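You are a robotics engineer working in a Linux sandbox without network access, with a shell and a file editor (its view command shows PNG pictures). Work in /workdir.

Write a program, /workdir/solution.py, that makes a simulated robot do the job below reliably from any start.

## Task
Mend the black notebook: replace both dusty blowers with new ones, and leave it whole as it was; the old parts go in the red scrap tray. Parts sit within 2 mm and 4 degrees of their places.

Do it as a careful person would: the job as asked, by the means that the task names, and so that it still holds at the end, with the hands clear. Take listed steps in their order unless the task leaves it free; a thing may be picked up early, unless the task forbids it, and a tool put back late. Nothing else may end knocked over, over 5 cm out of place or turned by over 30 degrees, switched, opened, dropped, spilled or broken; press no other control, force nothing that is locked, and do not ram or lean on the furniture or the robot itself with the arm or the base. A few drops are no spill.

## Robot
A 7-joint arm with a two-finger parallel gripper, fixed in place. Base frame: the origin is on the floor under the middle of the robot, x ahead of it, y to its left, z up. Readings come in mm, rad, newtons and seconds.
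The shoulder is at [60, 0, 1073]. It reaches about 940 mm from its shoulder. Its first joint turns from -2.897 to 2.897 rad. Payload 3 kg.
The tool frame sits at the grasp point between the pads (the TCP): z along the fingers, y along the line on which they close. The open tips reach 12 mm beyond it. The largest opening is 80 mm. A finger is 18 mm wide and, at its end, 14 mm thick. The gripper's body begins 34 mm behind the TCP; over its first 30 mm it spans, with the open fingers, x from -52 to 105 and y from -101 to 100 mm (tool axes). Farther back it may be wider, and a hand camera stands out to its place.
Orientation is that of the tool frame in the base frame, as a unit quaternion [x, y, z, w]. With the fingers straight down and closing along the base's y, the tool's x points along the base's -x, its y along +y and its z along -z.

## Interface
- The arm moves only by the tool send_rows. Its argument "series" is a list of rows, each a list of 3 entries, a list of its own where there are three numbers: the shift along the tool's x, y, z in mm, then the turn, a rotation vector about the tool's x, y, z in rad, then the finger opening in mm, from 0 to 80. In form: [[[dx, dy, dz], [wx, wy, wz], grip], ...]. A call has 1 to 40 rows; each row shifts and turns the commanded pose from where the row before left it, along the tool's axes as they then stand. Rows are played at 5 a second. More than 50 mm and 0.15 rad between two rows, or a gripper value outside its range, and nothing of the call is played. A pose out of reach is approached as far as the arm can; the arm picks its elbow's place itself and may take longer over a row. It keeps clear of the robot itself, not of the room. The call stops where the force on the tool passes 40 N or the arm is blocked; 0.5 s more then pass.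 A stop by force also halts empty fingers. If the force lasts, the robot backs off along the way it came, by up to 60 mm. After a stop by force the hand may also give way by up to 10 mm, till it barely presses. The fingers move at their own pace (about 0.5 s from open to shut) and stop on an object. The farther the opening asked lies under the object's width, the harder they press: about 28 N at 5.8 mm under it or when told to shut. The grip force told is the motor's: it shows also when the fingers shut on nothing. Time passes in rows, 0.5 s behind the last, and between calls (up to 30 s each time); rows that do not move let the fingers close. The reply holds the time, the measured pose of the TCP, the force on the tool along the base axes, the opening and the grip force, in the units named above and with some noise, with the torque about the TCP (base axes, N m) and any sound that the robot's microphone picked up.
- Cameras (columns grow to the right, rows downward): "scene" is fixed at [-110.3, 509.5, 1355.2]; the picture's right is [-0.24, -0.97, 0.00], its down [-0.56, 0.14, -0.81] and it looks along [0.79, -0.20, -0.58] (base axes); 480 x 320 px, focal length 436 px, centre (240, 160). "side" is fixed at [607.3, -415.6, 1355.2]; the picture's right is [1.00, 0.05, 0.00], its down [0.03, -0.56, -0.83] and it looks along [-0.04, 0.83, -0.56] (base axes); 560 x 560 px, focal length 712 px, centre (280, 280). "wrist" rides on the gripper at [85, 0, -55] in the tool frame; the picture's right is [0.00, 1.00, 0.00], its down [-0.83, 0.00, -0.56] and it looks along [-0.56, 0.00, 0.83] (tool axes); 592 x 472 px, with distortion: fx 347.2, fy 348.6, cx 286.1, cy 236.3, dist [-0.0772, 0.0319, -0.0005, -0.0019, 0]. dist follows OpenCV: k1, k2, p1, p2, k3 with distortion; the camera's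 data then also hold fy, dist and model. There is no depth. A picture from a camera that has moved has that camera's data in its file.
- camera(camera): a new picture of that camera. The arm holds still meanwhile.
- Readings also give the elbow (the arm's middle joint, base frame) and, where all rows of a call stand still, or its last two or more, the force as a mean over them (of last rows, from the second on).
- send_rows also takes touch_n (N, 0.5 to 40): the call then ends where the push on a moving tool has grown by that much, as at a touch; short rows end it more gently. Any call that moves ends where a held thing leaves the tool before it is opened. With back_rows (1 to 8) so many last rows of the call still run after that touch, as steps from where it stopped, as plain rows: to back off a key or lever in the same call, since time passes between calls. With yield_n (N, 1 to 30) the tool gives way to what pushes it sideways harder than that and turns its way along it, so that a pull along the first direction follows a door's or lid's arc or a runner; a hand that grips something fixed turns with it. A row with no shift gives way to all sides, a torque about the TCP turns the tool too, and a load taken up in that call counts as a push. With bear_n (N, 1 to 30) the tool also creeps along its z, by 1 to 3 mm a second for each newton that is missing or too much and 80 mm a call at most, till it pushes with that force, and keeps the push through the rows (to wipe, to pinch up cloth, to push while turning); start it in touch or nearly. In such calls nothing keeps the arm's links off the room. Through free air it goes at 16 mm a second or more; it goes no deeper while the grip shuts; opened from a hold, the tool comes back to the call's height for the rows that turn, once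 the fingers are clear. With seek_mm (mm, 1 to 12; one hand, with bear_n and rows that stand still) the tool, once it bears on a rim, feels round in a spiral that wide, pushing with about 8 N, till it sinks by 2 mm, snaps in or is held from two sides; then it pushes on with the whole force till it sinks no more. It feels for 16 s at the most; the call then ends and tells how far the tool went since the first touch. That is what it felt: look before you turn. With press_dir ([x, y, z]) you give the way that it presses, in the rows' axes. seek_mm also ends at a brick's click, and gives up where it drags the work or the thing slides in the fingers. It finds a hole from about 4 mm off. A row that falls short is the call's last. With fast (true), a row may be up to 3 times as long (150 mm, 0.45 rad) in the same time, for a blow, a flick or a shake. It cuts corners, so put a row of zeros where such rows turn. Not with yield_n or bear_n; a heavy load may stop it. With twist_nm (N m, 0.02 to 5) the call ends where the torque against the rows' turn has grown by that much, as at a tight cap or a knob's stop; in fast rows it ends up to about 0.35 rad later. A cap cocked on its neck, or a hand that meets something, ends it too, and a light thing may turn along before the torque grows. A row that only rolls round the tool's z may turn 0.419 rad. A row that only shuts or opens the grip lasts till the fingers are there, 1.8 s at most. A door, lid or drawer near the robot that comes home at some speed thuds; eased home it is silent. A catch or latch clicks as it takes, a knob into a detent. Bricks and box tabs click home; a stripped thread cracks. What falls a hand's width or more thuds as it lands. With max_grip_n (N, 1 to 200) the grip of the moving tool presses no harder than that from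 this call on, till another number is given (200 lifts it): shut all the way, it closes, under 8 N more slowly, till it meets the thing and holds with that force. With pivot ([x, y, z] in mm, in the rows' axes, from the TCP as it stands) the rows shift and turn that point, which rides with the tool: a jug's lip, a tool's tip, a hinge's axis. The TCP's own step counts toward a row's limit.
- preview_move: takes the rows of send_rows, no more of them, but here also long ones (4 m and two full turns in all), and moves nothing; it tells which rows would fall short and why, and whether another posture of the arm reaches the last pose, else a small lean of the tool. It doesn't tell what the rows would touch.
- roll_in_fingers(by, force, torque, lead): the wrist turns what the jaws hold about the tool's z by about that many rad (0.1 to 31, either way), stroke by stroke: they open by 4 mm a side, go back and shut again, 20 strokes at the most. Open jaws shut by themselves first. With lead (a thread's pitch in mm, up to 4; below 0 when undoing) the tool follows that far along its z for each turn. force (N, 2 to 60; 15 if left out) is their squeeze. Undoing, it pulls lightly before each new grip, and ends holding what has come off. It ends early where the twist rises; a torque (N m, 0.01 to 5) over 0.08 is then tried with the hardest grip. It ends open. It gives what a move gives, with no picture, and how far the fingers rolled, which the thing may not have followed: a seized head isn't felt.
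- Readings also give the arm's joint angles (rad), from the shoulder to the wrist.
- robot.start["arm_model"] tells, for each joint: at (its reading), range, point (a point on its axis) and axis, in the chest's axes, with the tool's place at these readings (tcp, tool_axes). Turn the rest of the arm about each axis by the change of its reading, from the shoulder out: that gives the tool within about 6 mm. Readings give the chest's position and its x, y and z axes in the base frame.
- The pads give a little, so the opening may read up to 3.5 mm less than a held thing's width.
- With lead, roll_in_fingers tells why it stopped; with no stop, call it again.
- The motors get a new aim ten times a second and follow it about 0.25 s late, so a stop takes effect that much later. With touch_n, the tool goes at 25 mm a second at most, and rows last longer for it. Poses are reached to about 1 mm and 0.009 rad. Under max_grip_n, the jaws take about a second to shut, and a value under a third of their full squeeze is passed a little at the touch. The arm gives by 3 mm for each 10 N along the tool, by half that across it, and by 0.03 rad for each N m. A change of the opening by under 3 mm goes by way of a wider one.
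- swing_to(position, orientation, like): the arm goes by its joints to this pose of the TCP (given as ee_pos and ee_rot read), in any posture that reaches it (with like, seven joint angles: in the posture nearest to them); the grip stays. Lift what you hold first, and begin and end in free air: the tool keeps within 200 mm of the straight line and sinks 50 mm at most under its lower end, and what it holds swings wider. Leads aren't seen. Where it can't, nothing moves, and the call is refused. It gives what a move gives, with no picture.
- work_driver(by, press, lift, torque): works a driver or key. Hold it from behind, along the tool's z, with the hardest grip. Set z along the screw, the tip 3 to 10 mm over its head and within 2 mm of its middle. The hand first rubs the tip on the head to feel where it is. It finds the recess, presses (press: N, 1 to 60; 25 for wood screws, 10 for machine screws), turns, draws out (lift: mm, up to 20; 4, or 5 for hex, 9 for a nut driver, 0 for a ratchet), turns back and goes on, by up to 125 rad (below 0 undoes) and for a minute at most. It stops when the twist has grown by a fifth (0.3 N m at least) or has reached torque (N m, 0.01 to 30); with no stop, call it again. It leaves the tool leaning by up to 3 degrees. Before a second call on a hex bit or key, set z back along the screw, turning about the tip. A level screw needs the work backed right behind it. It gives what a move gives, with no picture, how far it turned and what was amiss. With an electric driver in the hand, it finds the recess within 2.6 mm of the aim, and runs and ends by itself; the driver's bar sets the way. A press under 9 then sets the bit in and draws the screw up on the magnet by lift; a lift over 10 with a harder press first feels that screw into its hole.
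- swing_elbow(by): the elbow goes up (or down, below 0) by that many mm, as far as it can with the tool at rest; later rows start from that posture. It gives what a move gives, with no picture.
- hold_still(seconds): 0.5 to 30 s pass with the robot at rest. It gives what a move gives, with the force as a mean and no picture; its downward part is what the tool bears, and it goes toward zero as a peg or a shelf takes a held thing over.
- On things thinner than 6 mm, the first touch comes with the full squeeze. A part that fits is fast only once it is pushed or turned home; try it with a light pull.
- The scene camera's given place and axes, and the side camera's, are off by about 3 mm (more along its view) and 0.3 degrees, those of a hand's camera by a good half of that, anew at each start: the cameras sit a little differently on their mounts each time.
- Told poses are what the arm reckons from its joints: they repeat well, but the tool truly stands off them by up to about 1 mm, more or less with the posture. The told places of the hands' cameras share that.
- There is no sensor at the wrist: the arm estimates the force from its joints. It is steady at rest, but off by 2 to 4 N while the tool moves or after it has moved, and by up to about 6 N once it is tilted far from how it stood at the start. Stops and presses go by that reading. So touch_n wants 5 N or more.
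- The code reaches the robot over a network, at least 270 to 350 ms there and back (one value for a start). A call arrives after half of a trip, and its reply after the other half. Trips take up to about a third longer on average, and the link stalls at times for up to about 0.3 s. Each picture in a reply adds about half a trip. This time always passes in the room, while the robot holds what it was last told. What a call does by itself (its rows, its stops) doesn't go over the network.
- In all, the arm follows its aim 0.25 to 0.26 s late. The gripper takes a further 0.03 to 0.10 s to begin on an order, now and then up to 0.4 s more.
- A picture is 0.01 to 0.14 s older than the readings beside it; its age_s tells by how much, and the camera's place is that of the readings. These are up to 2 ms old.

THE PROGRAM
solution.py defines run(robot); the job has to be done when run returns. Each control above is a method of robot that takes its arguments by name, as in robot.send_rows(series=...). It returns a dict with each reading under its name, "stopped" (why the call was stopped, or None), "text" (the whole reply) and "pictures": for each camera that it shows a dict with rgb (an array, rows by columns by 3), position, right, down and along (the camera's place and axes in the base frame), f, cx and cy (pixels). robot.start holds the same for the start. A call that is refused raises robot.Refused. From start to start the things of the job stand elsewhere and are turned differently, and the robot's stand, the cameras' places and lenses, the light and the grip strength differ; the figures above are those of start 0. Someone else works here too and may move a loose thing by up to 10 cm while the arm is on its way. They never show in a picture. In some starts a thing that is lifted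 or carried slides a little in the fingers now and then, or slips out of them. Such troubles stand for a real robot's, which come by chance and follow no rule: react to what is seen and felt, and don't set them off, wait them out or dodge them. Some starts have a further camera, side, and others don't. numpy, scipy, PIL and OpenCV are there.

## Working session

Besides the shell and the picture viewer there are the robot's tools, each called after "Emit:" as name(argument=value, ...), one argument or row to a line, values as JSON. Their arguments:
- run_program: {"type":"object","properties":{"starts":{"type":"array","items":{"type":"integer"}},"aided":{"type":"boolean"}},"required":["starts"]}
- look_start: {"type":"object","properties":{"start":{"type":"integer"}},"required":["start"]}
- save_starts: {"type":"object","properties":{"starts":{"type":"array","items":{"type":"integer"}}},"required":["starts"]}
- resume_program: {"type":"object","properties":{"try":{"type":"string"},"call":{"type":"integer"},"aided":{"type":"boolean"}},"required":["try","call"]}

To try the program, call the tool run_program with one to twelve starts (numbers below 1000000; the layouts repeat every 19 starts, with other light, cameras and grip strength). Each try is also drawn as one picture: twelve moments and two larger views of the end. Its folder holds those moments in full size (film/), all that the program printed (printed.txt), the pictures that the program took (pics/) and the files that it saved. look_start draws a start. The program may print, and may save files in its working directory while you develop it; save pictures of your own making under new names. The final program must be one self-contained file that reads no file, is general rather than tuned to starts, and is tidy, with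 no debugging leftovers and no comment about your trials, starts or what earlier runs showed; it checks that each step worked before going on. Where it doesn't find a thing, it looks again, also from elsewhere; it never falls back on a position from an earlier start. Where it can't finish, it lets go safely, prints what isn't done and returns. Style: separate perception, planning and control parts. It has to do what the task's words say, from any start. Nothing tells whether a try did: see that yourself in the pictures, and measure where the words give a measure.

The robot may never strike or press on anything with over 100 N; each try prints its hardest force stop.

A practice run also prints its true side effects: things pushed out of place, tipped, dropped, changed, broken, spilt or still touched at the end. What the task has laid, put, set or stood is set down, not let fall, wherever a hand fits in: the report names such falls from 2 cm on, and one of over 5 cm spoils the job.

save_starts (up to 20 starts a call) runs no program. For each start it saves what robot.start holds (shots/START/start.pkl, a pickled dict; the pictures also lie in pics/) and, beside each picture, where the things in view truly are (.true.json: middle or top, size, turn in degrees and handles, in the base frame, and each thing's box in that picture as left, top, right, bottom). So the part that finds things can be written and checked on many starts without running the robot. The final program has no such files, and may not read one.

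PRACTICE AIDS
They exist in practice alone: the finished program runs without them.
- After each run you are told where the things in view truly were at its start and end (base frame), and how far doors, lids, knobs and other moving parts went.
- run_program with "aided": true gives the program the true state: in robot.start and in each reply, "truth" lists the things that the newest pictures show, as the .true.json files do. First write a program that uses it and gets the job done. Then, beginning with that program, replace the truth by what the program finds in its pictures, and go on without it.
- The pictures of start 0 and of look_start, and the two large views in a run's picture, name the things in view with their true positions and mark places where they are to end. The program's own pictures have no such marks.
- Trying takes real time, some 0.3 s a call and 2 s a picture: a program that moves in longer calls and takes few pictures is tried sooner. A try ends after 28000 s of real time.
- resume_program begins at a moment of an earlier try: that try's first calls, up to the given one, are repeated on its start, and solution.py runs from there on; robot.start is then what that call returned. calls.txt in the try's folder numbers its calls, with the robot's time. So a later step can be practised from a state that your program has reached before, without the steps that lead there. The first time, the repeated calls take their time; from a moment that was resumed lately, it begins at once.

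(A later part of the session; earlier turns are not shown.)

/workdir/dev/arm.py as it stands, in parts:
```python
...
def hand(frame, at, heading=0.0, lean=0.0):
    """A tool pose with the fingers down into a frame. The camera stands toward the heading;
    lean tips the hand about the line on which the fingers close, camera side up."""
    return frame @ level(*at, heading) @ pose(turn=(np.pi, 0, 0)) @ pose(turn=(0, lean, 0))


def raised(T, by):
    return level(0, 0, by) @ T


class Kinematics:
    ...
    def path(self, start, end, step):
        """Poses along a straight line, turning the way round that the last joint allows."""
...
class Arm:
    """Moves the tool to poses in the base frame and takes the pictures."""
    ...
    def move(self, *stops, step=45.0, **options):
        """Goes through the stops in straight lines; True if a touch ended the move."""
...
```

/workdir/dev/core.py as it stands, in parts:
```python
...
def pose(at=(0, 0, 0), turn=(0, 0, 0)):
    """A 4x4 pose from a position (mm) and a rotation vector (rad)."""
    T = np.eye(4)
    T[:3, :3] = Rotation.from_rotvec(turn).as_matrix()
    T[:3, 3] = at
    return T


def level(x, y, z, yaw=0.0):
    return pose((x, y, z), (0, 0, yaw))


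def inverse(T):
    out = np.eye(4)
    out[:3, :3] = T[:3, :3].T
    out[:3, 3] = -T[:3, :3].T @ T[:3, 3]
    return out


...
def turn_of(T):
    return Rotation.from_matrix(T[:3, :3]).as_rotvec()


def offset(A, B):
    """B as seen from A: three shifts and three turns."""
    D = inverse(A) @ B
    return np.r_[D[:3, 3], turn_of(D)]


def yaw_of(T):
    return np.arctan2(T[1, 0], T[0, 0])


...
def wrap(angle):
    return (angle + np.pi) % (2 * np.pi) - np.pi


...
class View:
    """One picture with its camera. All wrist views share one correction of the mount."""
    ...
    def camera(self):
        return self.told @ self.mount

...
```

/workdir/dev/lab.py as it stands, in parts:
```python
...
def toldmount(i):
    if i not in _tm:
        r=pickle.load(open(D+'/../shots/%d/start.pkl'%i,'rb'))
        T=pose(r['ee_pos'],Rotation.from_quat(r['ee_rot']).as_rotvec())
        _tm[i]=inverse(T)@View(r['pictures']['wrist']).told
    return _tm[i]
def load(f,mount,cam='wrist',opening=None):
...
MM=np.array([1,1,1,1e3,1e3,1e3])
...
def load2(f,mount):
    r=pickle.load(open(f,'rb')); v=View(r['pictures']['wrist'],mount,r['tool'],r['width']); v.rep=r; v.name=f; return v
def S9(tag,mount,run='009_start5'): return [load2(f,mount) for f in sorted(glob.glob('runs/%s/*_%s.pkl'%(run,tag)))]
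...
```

View /tmp/a.png

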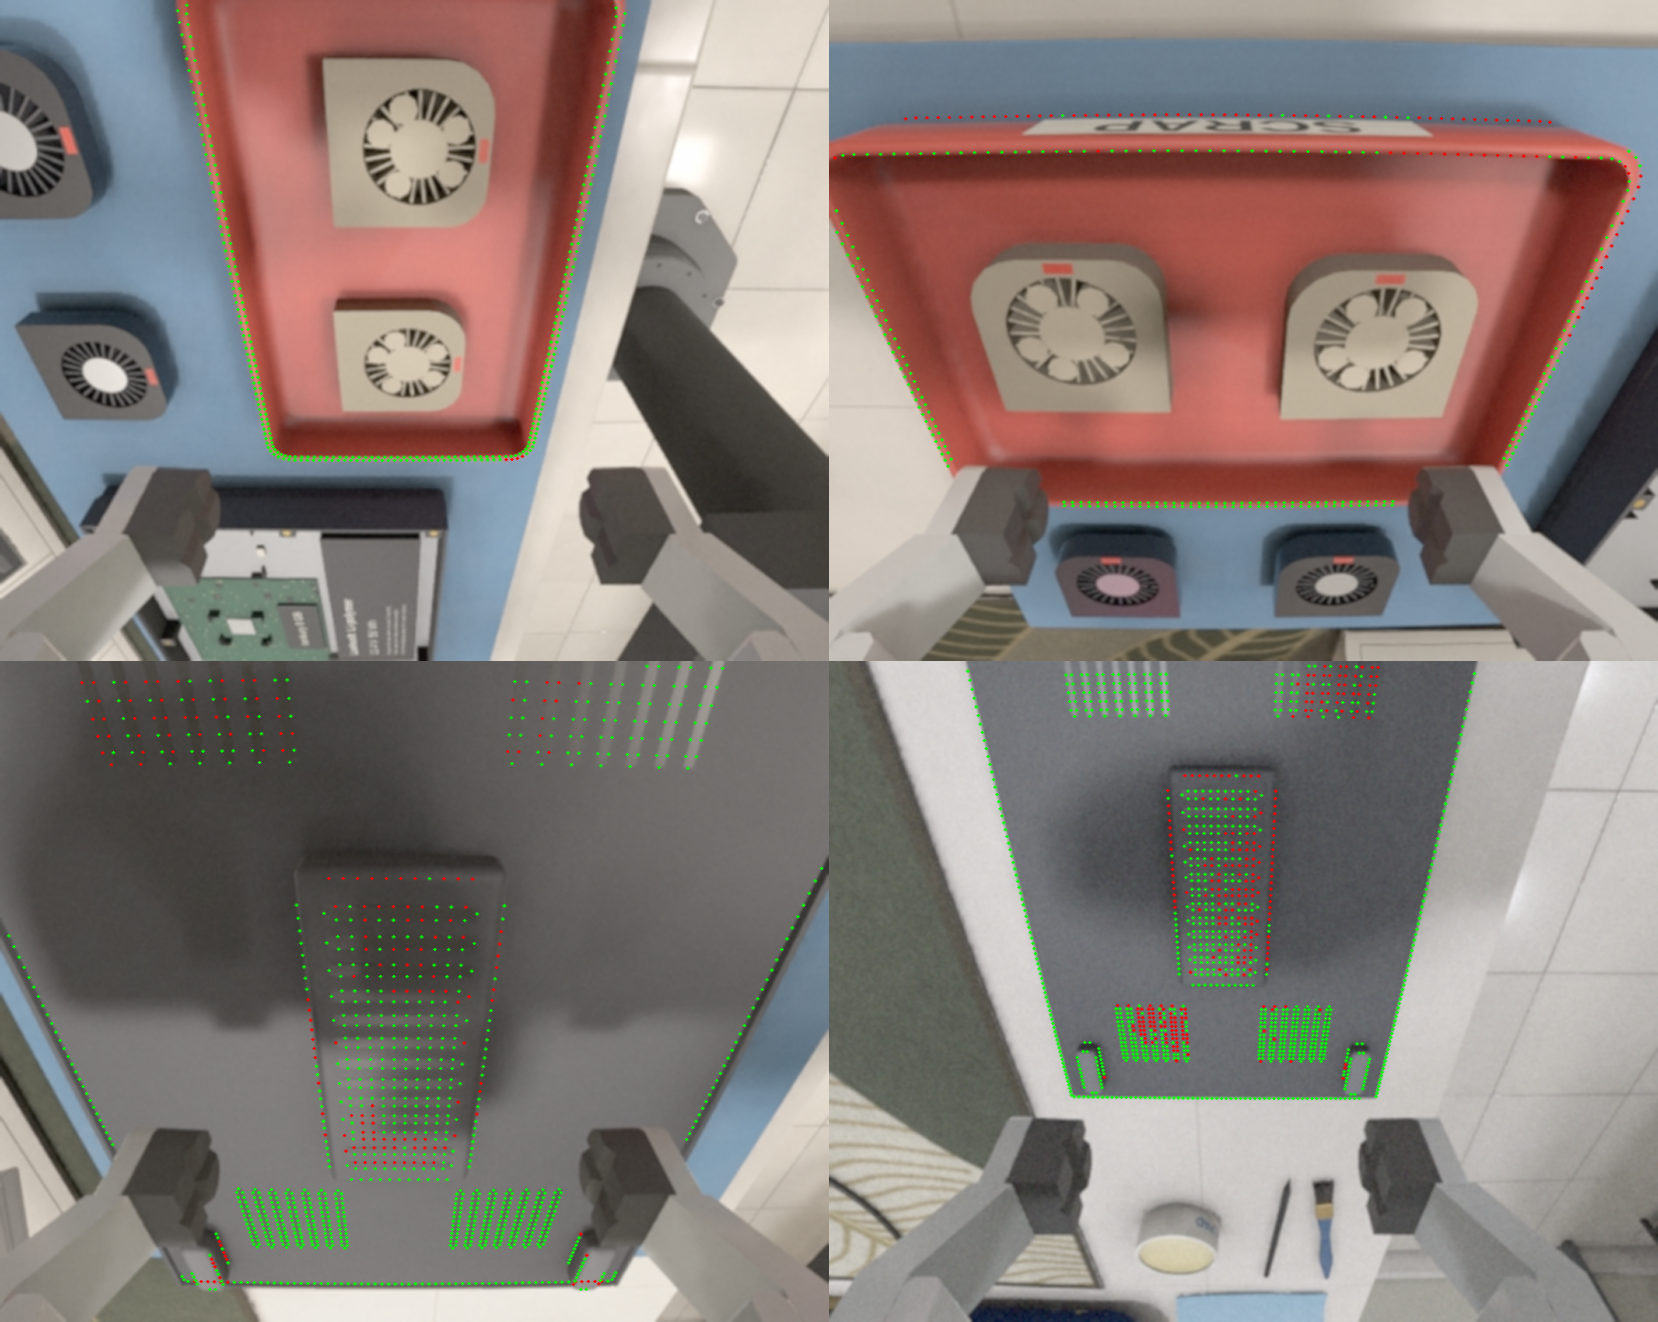

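```bash
cd /workdir
for n in 0 3 5 8; do echo == $n; sed -n '/over_new/,$p' runs/008_start$n/printed.txt | grep -v '^L' | grep -v 'pop$' | cut -c1-150 | grep -v '^grip [345][0-9].[0-9] [2-4]' | cut -c1-140 | head -22; done | sed 's/\[ */[/g; s/  */ /g' | awk '{print}' | grep -E '==|snap|stopped' | head -50; head -12 runs/009_start5/log.txt
```

```text
== 0
go [472.4 499. 753. ] -> [473.5 498.9 761.2] [1.1 -0.1 0. ] [-0. 4. -0.] stopped in r [2.0, 1.2, 0.5] 52.9 28.7 heard: snap
go [611. 360.4 753. ] -> [611.9 360.3 764.8] [0.9 -0.1 0. ] [3. -3. -0.] stopped in r [1.1, -0.8, 1.3] 52.9 27.3 heard: snap
go [541.7 429.7 754. ] -> [541.4 430.1 763.9] [-0.3 0.4 0. ] [-2. 5. 1.] stopped in r [-0.2, 0.4, 2.8] 33.6 27.6 heard: snap
go [512. 400. 767.] -> [512.1 400.1 774.9] [0.1 0.1 0. ] [1. -3. -2.] stopped in r [1.4, -0.4, 0.7] 43.7 28.2 heard: snap
== 3
go [331.4 428. 753. ] -> [332.7 428. 760.8] [1.3 0. 0. ] [-2. 1. -3.] stopped in r [2.3, 1.1, 1.5] 52.8 44.0
go [331.4 428. 757.3] -> [332.7 427.9 760.5] [1.3 -0.1 3.2] [8. -6. -3.] None [-0.4, -0.1, 7.9] 52.8 43.5 heard: snap
go [470. 289.4 753. ] -> [472.1 288.5 760.2] [2.1 -0.9 0. ] [7. -3. -3.] stopped in r [2.8, -0.7, 1.8] 52.9 43.6 heard: snap
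go [400.7 358.7 754. ] -> [401.5 357. 768.6] [0.8 -1.7 0. ] [-2. 1. -7.] stopped in r [0.9, 1.3, 1.0] 33.4 43.6
go [371. 329. 767.] -> [372.6 328.4 778.8] [1.6 -0.6 0. ] [-1. -2. -0.] stopped in r [1.1, 0.3, -0.3] 43.6 44.0
== 5
go [32. 587. 753.] -> [33.4 588.5 761.1] [1.4 1.5 0. ] [-10. 0. -2.] stopped in r [-0.3, 2.2, 1.6] 52.9 29.0 heard: snap
go [228. 587. 753.] -> [229.1 588.5 761.2] [1.1 1.5 0. ] [-10. 2. -4.] stopped in r [-0.8, 3.9, -2.6] 52.9 28.8 heard: snap
go [130. 587. 754.] -> [130. 588. 764.] [0. 1. 0.] [-6. -2. 2.] stopped in r [-0.4, 1.5, 0.0] 33.6 29.2 heard: snap
go [130. 545. 767.] -> [130.3 545.1 776.4] [0.3 0.1 0. ] [2. -4. -6.] stopped in r [-2.3, 2.5, -1.1] 43.7 29.0
go [130. 545. 772.9] -> [130.4 544.9 774.6] [0.4 -0.1 1.7] [4. -6. -6.] None [-0.2, 1.2, 6.6] 43.7 29.3 heard: snap
== 8
go [487. 68. 753.] -> [488.7 66.8 763. ] [1.7 -1.2 0. ] [-0. -3. -3.] stopped in r [-1.8, 0.4, 0.5] 53.1 45.1
go [487. -128. 753.] -> [487.9 -128.9 764.3] [0.9 -0.9 0. ] [-1. -1. -1.] stopped in r [-0.6, 1.2, -0.6] 52.6 45.0
go [487. -128. 760.8] -> [487.5 -128.7 761.3] [0.5 -0.7 0.5] [-3. -6. -3.] None [-1.2, 1.8, 1.1] 52.6 45.1 heard: snap
go [487. -30. 754.] -> [487.9 -30.1 767.5] [0.9 -0.1 0. ] [0. 3. -6.] stopped in r [-0.3, 1.1, 0.0] 33.6 45.0
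go [445. -30. 767.] -> [444.6 -29.8 774.5] [-0.4 0.2 0. ] [-3. 3. 0.] stopped in r [0.6, 0.9, -1.3] 43.6 44.8 heard: snap
go [445. -30. 771.] -> [444.7 -30. 774. ] [-0.3 0. 3. ] [-1. -1. 0.] None [-3.2, 2.3, 11.0] 43.6 44.4 heard: snap
[-0.2 -0.2  0.5  0.   0.   0. ] [ 0.   0.5 -0.6  0.   2.8  2.8]
[-0.4  0.   0.6 -4.2 -1.4 -2.8] [-0.4 -0.4 -0.7  4.2 -7.1  5.7]
[ 0.1 -0.1  0.3 -1.4  4.2 -5.7] [ 0.1 -0.1  0.3 -1.4  4.2 -5.7]
[ 0.8  0.4  0.1  5.7 -0.   0. ] [-0.9 -0.3  0.2 -4.2  4.2 -2.8]
[ 0.   0.7  0.5 -0.   6.   4. ] [ 0.3 -0.3 -0.6  6.  -6.  -2. ]
[-1.1 -0.1  1.  -2.  -6.  -2. ] [ 0.8  0.  -0.6 -0.   6.   8. ]
[-0.3 -0.2 -0.2  4.   2.  -0. ] [-0.3 -0.2 -0.2  4.   2.  -0. ]
[-0.9 -0.5 -0.2  0.   2.8 -8.5] [ 0.6  0.3 -0.3 -0.   2.8  5.7]
[ 0.2  0.7  0.  -4.  -4.   2. ] [-0.3 -0.1 -0.1 -0.   6.  -4. ]
[-0.1 -0.1  0.9 -2.  -2.  -2. ] [-0.1 -0.2 -0.2 -2.  -2.  -2. ]
[0.5 0.8 0.3 0.  4.  8. ] [-0.1 -0.2 -0.7  0.   4.  -4. ]
[ 0.2 -1.3  0.2  8.  -8.  -4. ] [-0.6  0.8 -0.1 -6.   2.   4. ]
```

```bash
cd /workdir && cat > /tmp/t.py <<'E'
import sys; sys.path.insert(0,'/workdir/dev')
from lab import *
vs=[load2(f,np.eye(4)) for f in sorted(glob.glob('runs/009_start5/0*.pkl'))]
d=np.array([offset(vs[0].told,vs[0].tool@inverse(v.tool)@v.told)*MM for v in vs]); print(d.std(0)); 
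for v in vs[:10]:
    T=v.told@inverse(toldmount(5)); print(T[:3,3],T[:2,2]*1e3,round(float(wrap(4*yaw_of(T)))*250,1),'|',v.tool[:3,3],v.tool[:2,2]*1e3,round(float(wrap(4*yaw_of(v.tool)))*250,1))
E
python3 /tmp/t.py
```

```text
[0.52 0.4  0.34 1.55 1.57 1.39]
[130.87 526.26 900.73] [6.38 8.43] -4.8 | [130.4 525.4 900.7] [4.26 7.06] -5.6
[210.48 525.82 859.82] [2.64 0.26] 5.5 | [210.1 524.9 859.7] [-1.4  -4.25] 5.7
[ 50.99 526.95 859.92] [-3.16 -0.97] 1.6 | [ 50.3 525.9 859.8] [-4.24 -4.25] 2.8
[129.61 546.61 860.01] [-7.01 10.07] 1.8 | [130.3 545.3 860.6] [-6.01  5.99] 2.0
[190.33 546.63 860.67] [3.91 4.04] -7.1 | [190.8 545.  860.6] [ 6.   -0.02] -8.0
[129.88 544.4  860.02] [-2.16 -4.13] 2.7 | [130.3 544.8 860.2] [-2. -4.] -0.0
[129.2  515.93 860.  ] [-2.    2.37] -3.4 | [130.3 515.6 860.3] [0.01 2.83] -5.7
[129.37 546.69 809.89] [4.82 3.97] 2.7 | [129.7 545.1 810.1] [6.   0.01] 4.0
[-310.91  501.81  745.26] [1.67 2.87] 0.6 | [-310.6  500.1  745.2] [4. 0.] 0.0
[129.79 567.17 849.96] [1.72 6.8 ] 1.3 | [130.3 565.5 850.3] [4. 4.] -0.0
```

```bash
cd /workdir && cat > /tmp/t.py <<'E'
import sys; sys.path.insert(0,'/workdir/dev')
from lab import *
vs=[load2(f,np.eye(4)) for f in sorted(glob.glob('runs/009_start5/0*.pkl'))]
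Ms=np.array([inverse(v.tool)@v.told for v in vs]); Mm=pose(Ms[:,:3,3].mean(0),Rotation.from_matrix(Ms[:,:3,:3]).mean().as_rotvec()); np.set_printoptions(precision=4); print(Mm); np.set_printoptions(precision=2)
Mm[:3,3]=[85,0,-55]
d=np.array([v.tool[:3,3]-(v.told@inverse(Mm))[:3,3] for v in vs]); print(d.mean(0),d.std(0))
r=np.array([turn_of(v.tool@inverse(v.told@inverse(Mm)))*1e3 for v in vs]); print(r.mean(0),r.std(0))
for i in range(0,19,3):
    s=pickle.load(open('shots/%d/start.pkl'%i,'rb')); T=View(s['pictures']['wrist']).told@inverse(Mm); print(i,np.array(s['ee_pos'])-T[:3,3],T[:3,3],s['ee_rot'],Rotation.from_matrix(T[:3,:3]).as_quat()*1e3)
E
python3 /tmp/t.py
```

```text
[[ -0.0019  -0.8268  -0.5624  84.9823]
 [  1.      -0.0016  -0.0011  -0.0448]
 [  0.0001  -0.5624   0.8268 -55.0932]
 [  0.       0.       0.       1.    ]]
[ 0.27 -0.69 -0.09] [0.21 0.21 0.25]
[-1.56 -0.54 -0.  ] [0.92 0.76 1.63]
0 [ 0.52 -0.31 -0.06] [ 389.58  129.61 1079.96] [-0.001, 1.0, -0.001, 0.0] [  -2.02 1000.     -0.33   -0.21]
3 [-0.11 -0.41 -0.07] [ 424.71  219.11 1052.67] [-0.001, 1.0, 0.0, 0.0] [  -1.64 1000.     -0.58   -0.79]
6 [-0.37 -0.5  -0.41] [432.57 356.3  989.11] [-0.001, 1.0, 0.0, 0.0] [  -1.22 1000.     -0.05    0.65]
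9 [-0.72  0.14 -0.23] [ 549.72   59.56 1057.53] [0.0, 1.0, 0.0, 0.0] [  -0.41 1000.     -0.13    0.15]
12 [ 0.5   0.1  -0.41] [ 271.8   474.4  1017.11] [0.0, 1.0, 0.0, 0.0] [  -1.02 1000.      0.23    0.04]
15 [ 0.6   0.37 -0.2 ] [304.9  354.73 973.7 ] [0.0, 1.0, 0.001, 0.0] [   0.16 1000.      0.49    0.  ]
18 [ 0.82 -0.2  -0.18] [ 150.78  452.8  1020.68] [0.0, 1.0, 0.0, 0.0] [  -1.07 1000.      0.13   -0.14]
```

```bash
cd /workdir && cat > dev/e9.py <<'E'
np.set_printoptions(suppress=True,linewidth=200,precision=1)
def run(robot):
    a=Arm(robot)
    W=level(130,545,0)
    T=hand(W,(0,0,830)); a.move(raised(T,60)); a.move(T,step=10)
    NOM=np.eye(4); NOM[:3,:3]=[[0,-.8269,-.5624],[1,0,0],[0,-.5624,.8269]]; NOM[:3,3]=[85,0,-55]
    def rd(): return View(robot.camera(camera='wrist')['pictures']['wrist']).told@inverse(NOM)
    T0=rd(); cmd=np.zeros(6); MM=np.array([1,1,1,1e3,1e3,1e3])
    def st(d,n=1,still=0):
        d=np.array(d,float); cmd[:]+=d
        robot.send_rows(series=[[(d[:3]/n).tolist(),(d[3:]/n/1e3).tolist(),80]]*n+[[[0,0,0],[0,0,0],80]]*still)
        print(cmd,offset(T0,rd())*MM-cmd)
    for i in range(2): st([0]*6)
    for d in (2,2,2,2,-2,-2,-2,-2,-2): st([0,0,0,0,0,d])
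    for d in (.4,.4,.4,-.4,-.4,-.4,-.4): st([d,0,0,0,0,0])
    for d in (.4,.4,.4,-.4,-.4,-.4,-.4): st([0,d,0,0,0,0])
    for d in (3,3,3,3): st([0,0,d,0,0,0],n=2)
    st([0]*6,still=8)
E
cat dev/core.py dev/arm.py dev/e9.py > solution.py
```

```text
(no output)
```

Emit:
run_program(
  starts=[5],
  aided=true,
)

```text
start 5: the program ran to its end; ended at 56 s after 63 calls; force stops 0; side effects: none; picture: runs/010_start5/film.png
truly, at the start (base frame, mm): new blower middle [370.0, 605.0, 744.0], turned 0.0 degrees; new blower middle [470.0, 605.0, 744.0], turned 0.0 degrees; bottom cover middle [130.0, 545.0, 765.0], turned 0.0 degrees; scrap top [420.0, 470.0, 738.0], turned 0.0 degrees; black notebook middle [130.0, 548.0, 748.0], turned 0.0 degrees; blue work board middle [245.0, 535.0, 729.0], turned 0.0 degrees; notebook leaflet middle [141.0, 799.0, 857.0], turned -1.0 degrees
truly, at the end (base frame, mm): new blower middle [370.0, 605.0, 744.0], turned 0.0 degrees; new blower middle [470.0, 605.0, 744.0], turned 0.0 degrees; bottom cover middle [130.0, 545.0, 765.0], turned 0.0 degrees; scrap top [420.0, 470.0, 738.0], turned 0.0 degrees; black notebook middle [130.0, 548.0, 748.0], turned 0.0 degrees; blue work board middle [245.0, 535.0, 729.0], turned 0.0 degrees; notebook leaflet middle [141.0, 799.0, 857.0], turned -1.0 degrees; red scrap tray middle [420.0, 470.0, 746.0], turned 0.0 degrees; computer mouse middle [409.0, 804.0, 741.0], turned -4.0 degrees
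[0. 0. 0. 0. 0. 0.] [-0.  -0.  -0.  -0.1 -0.1  0.2]
[0. 0. 0. 0. 0. 0.] [-0.  -0.  -0.  -0.1 -0.1  0.2]
[0. 0. 0. 0. 0. 2.] [-0.  -0.  -0.  -0.1 -0.1 -1.8]
[0. 0. 0. 0. 0. 4.] [-0.  -0.  -0.  -0.1 -0.1 -3.8]
[0. 0. 0. 0. 0. 6.] [ 0.4 -0.3 -0.2 -0.1  0.1  2.9]
[0. 0. 0. 0. 0. 8.] [ 0.5 -0.3 -0.2 -0.1  0.1  0.9]
[0. 0. 0. 0. 0. 6.] [ 0.5 -0.3 -0.2 -0.1  0.1  2.9]
[0. 0. 0. 0. 0. 4.] [ 0.5 -0.3 -0.3 -0.   0.1  4.9]
[0. 0. 0. 0. 0. 2.] [ 0.5 -0.2 -0.2 -0.1  0.1  6.9]
[0. 0. 0. 0. 0. 0.] [ 0.3 -0.3 -0.3  0.4 -0.3 -0.1]
[ 0.  0.  0.  0.  0. -2.] [ 0.3 -0.3 -0.4  0.4 -0.3  2. ]
[ 0.4  0.   0.   0.   0.  -2. ] [-0.1 -0.3 -0.4  0.4 -0.3  2. ]
[ 0.8  0.   0.   0.   0.  -2. ] [ 0.7 -0.3 -0.4 -0.1  0.2  2.4]
[ 1.2  0.   0.   0.   0.  -2. ] [ 0.2 -0.3 -0.5 -0.   0.2  2.3]
[ 0.8  0.   0.   0.   0.  -2. ] [ 0.6 -0.3 -0.5 -0.   0.2  2.3]
[ 0.4  0.   0.   0.   0.  -2. ] [-0.2 -0.2 -0.3  0.4 -0.1  2.1]
[ 0.  0.  0.  0.  0. -2.] [ 0.3 -0.1 -0.3  0.3 -0.2  2.2]
[-0.4  0.   0.   0.   0.  -2. ] [ 0.7 -0.2 -0.3  0.4 -0.2  2.1]
[-0.4  0.4  0.   0.   0.  -2. ] [ 0.7 -0.5 -0.3  0.3 -0.2  2.2]
[-0.4  0.8  0.   0.   0.  -2. ] [-0.2 -0.7 -0.5  0.4  0.1  2.1]
[-0.4  1.2  0.   0.   0.  -2. ] [ 0.2 -0.2 -0.5  0.3  0.1  2.1]
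[-0.4  0.8  0.   0.   0.  -2. ] [ 0.2  0.2 -0.5  0.3  0.1  2.1]
[-0.4  0.4  0.   0.   0.  -2. ] [-0.  -0.3 -0.4  0.1 -0.1  1.9]
[-0.4  0.   0.   0.   0.  -2. ] [-0.   0.1 -0.4  0.2 -0.1  2. ]
[-0.4 -0.4  0.   0.   0.  -2. ] [ 0.5 -0.7 -0.3  0.1  0.1  2.5]
[-0.4 -0.4  3.   0.   0.  -2. ] [ 0.6 -0.8 -0.5  0.3  0.3  2. ]
[-0.4 -0.4  6.   0.   0.  -2. ] [ 0.5 -0.6 -0.5 -0.  -0.2  2.1]
[-0.4 -0.4  9.   0.   0.  -2. ] [-0.1 -0.4  0.4  0.2  0.1  1.8]
[-0.4 -0.4 12.   0.   0.  -2. ] [-0.1 -0.6 -0.2  0.2  0.2  1.9]
[-0.4 -0.4 12.   0.   0.  -2. ] [-0.1 -0.6 -0.2  0.2  0.2  1.9]
```

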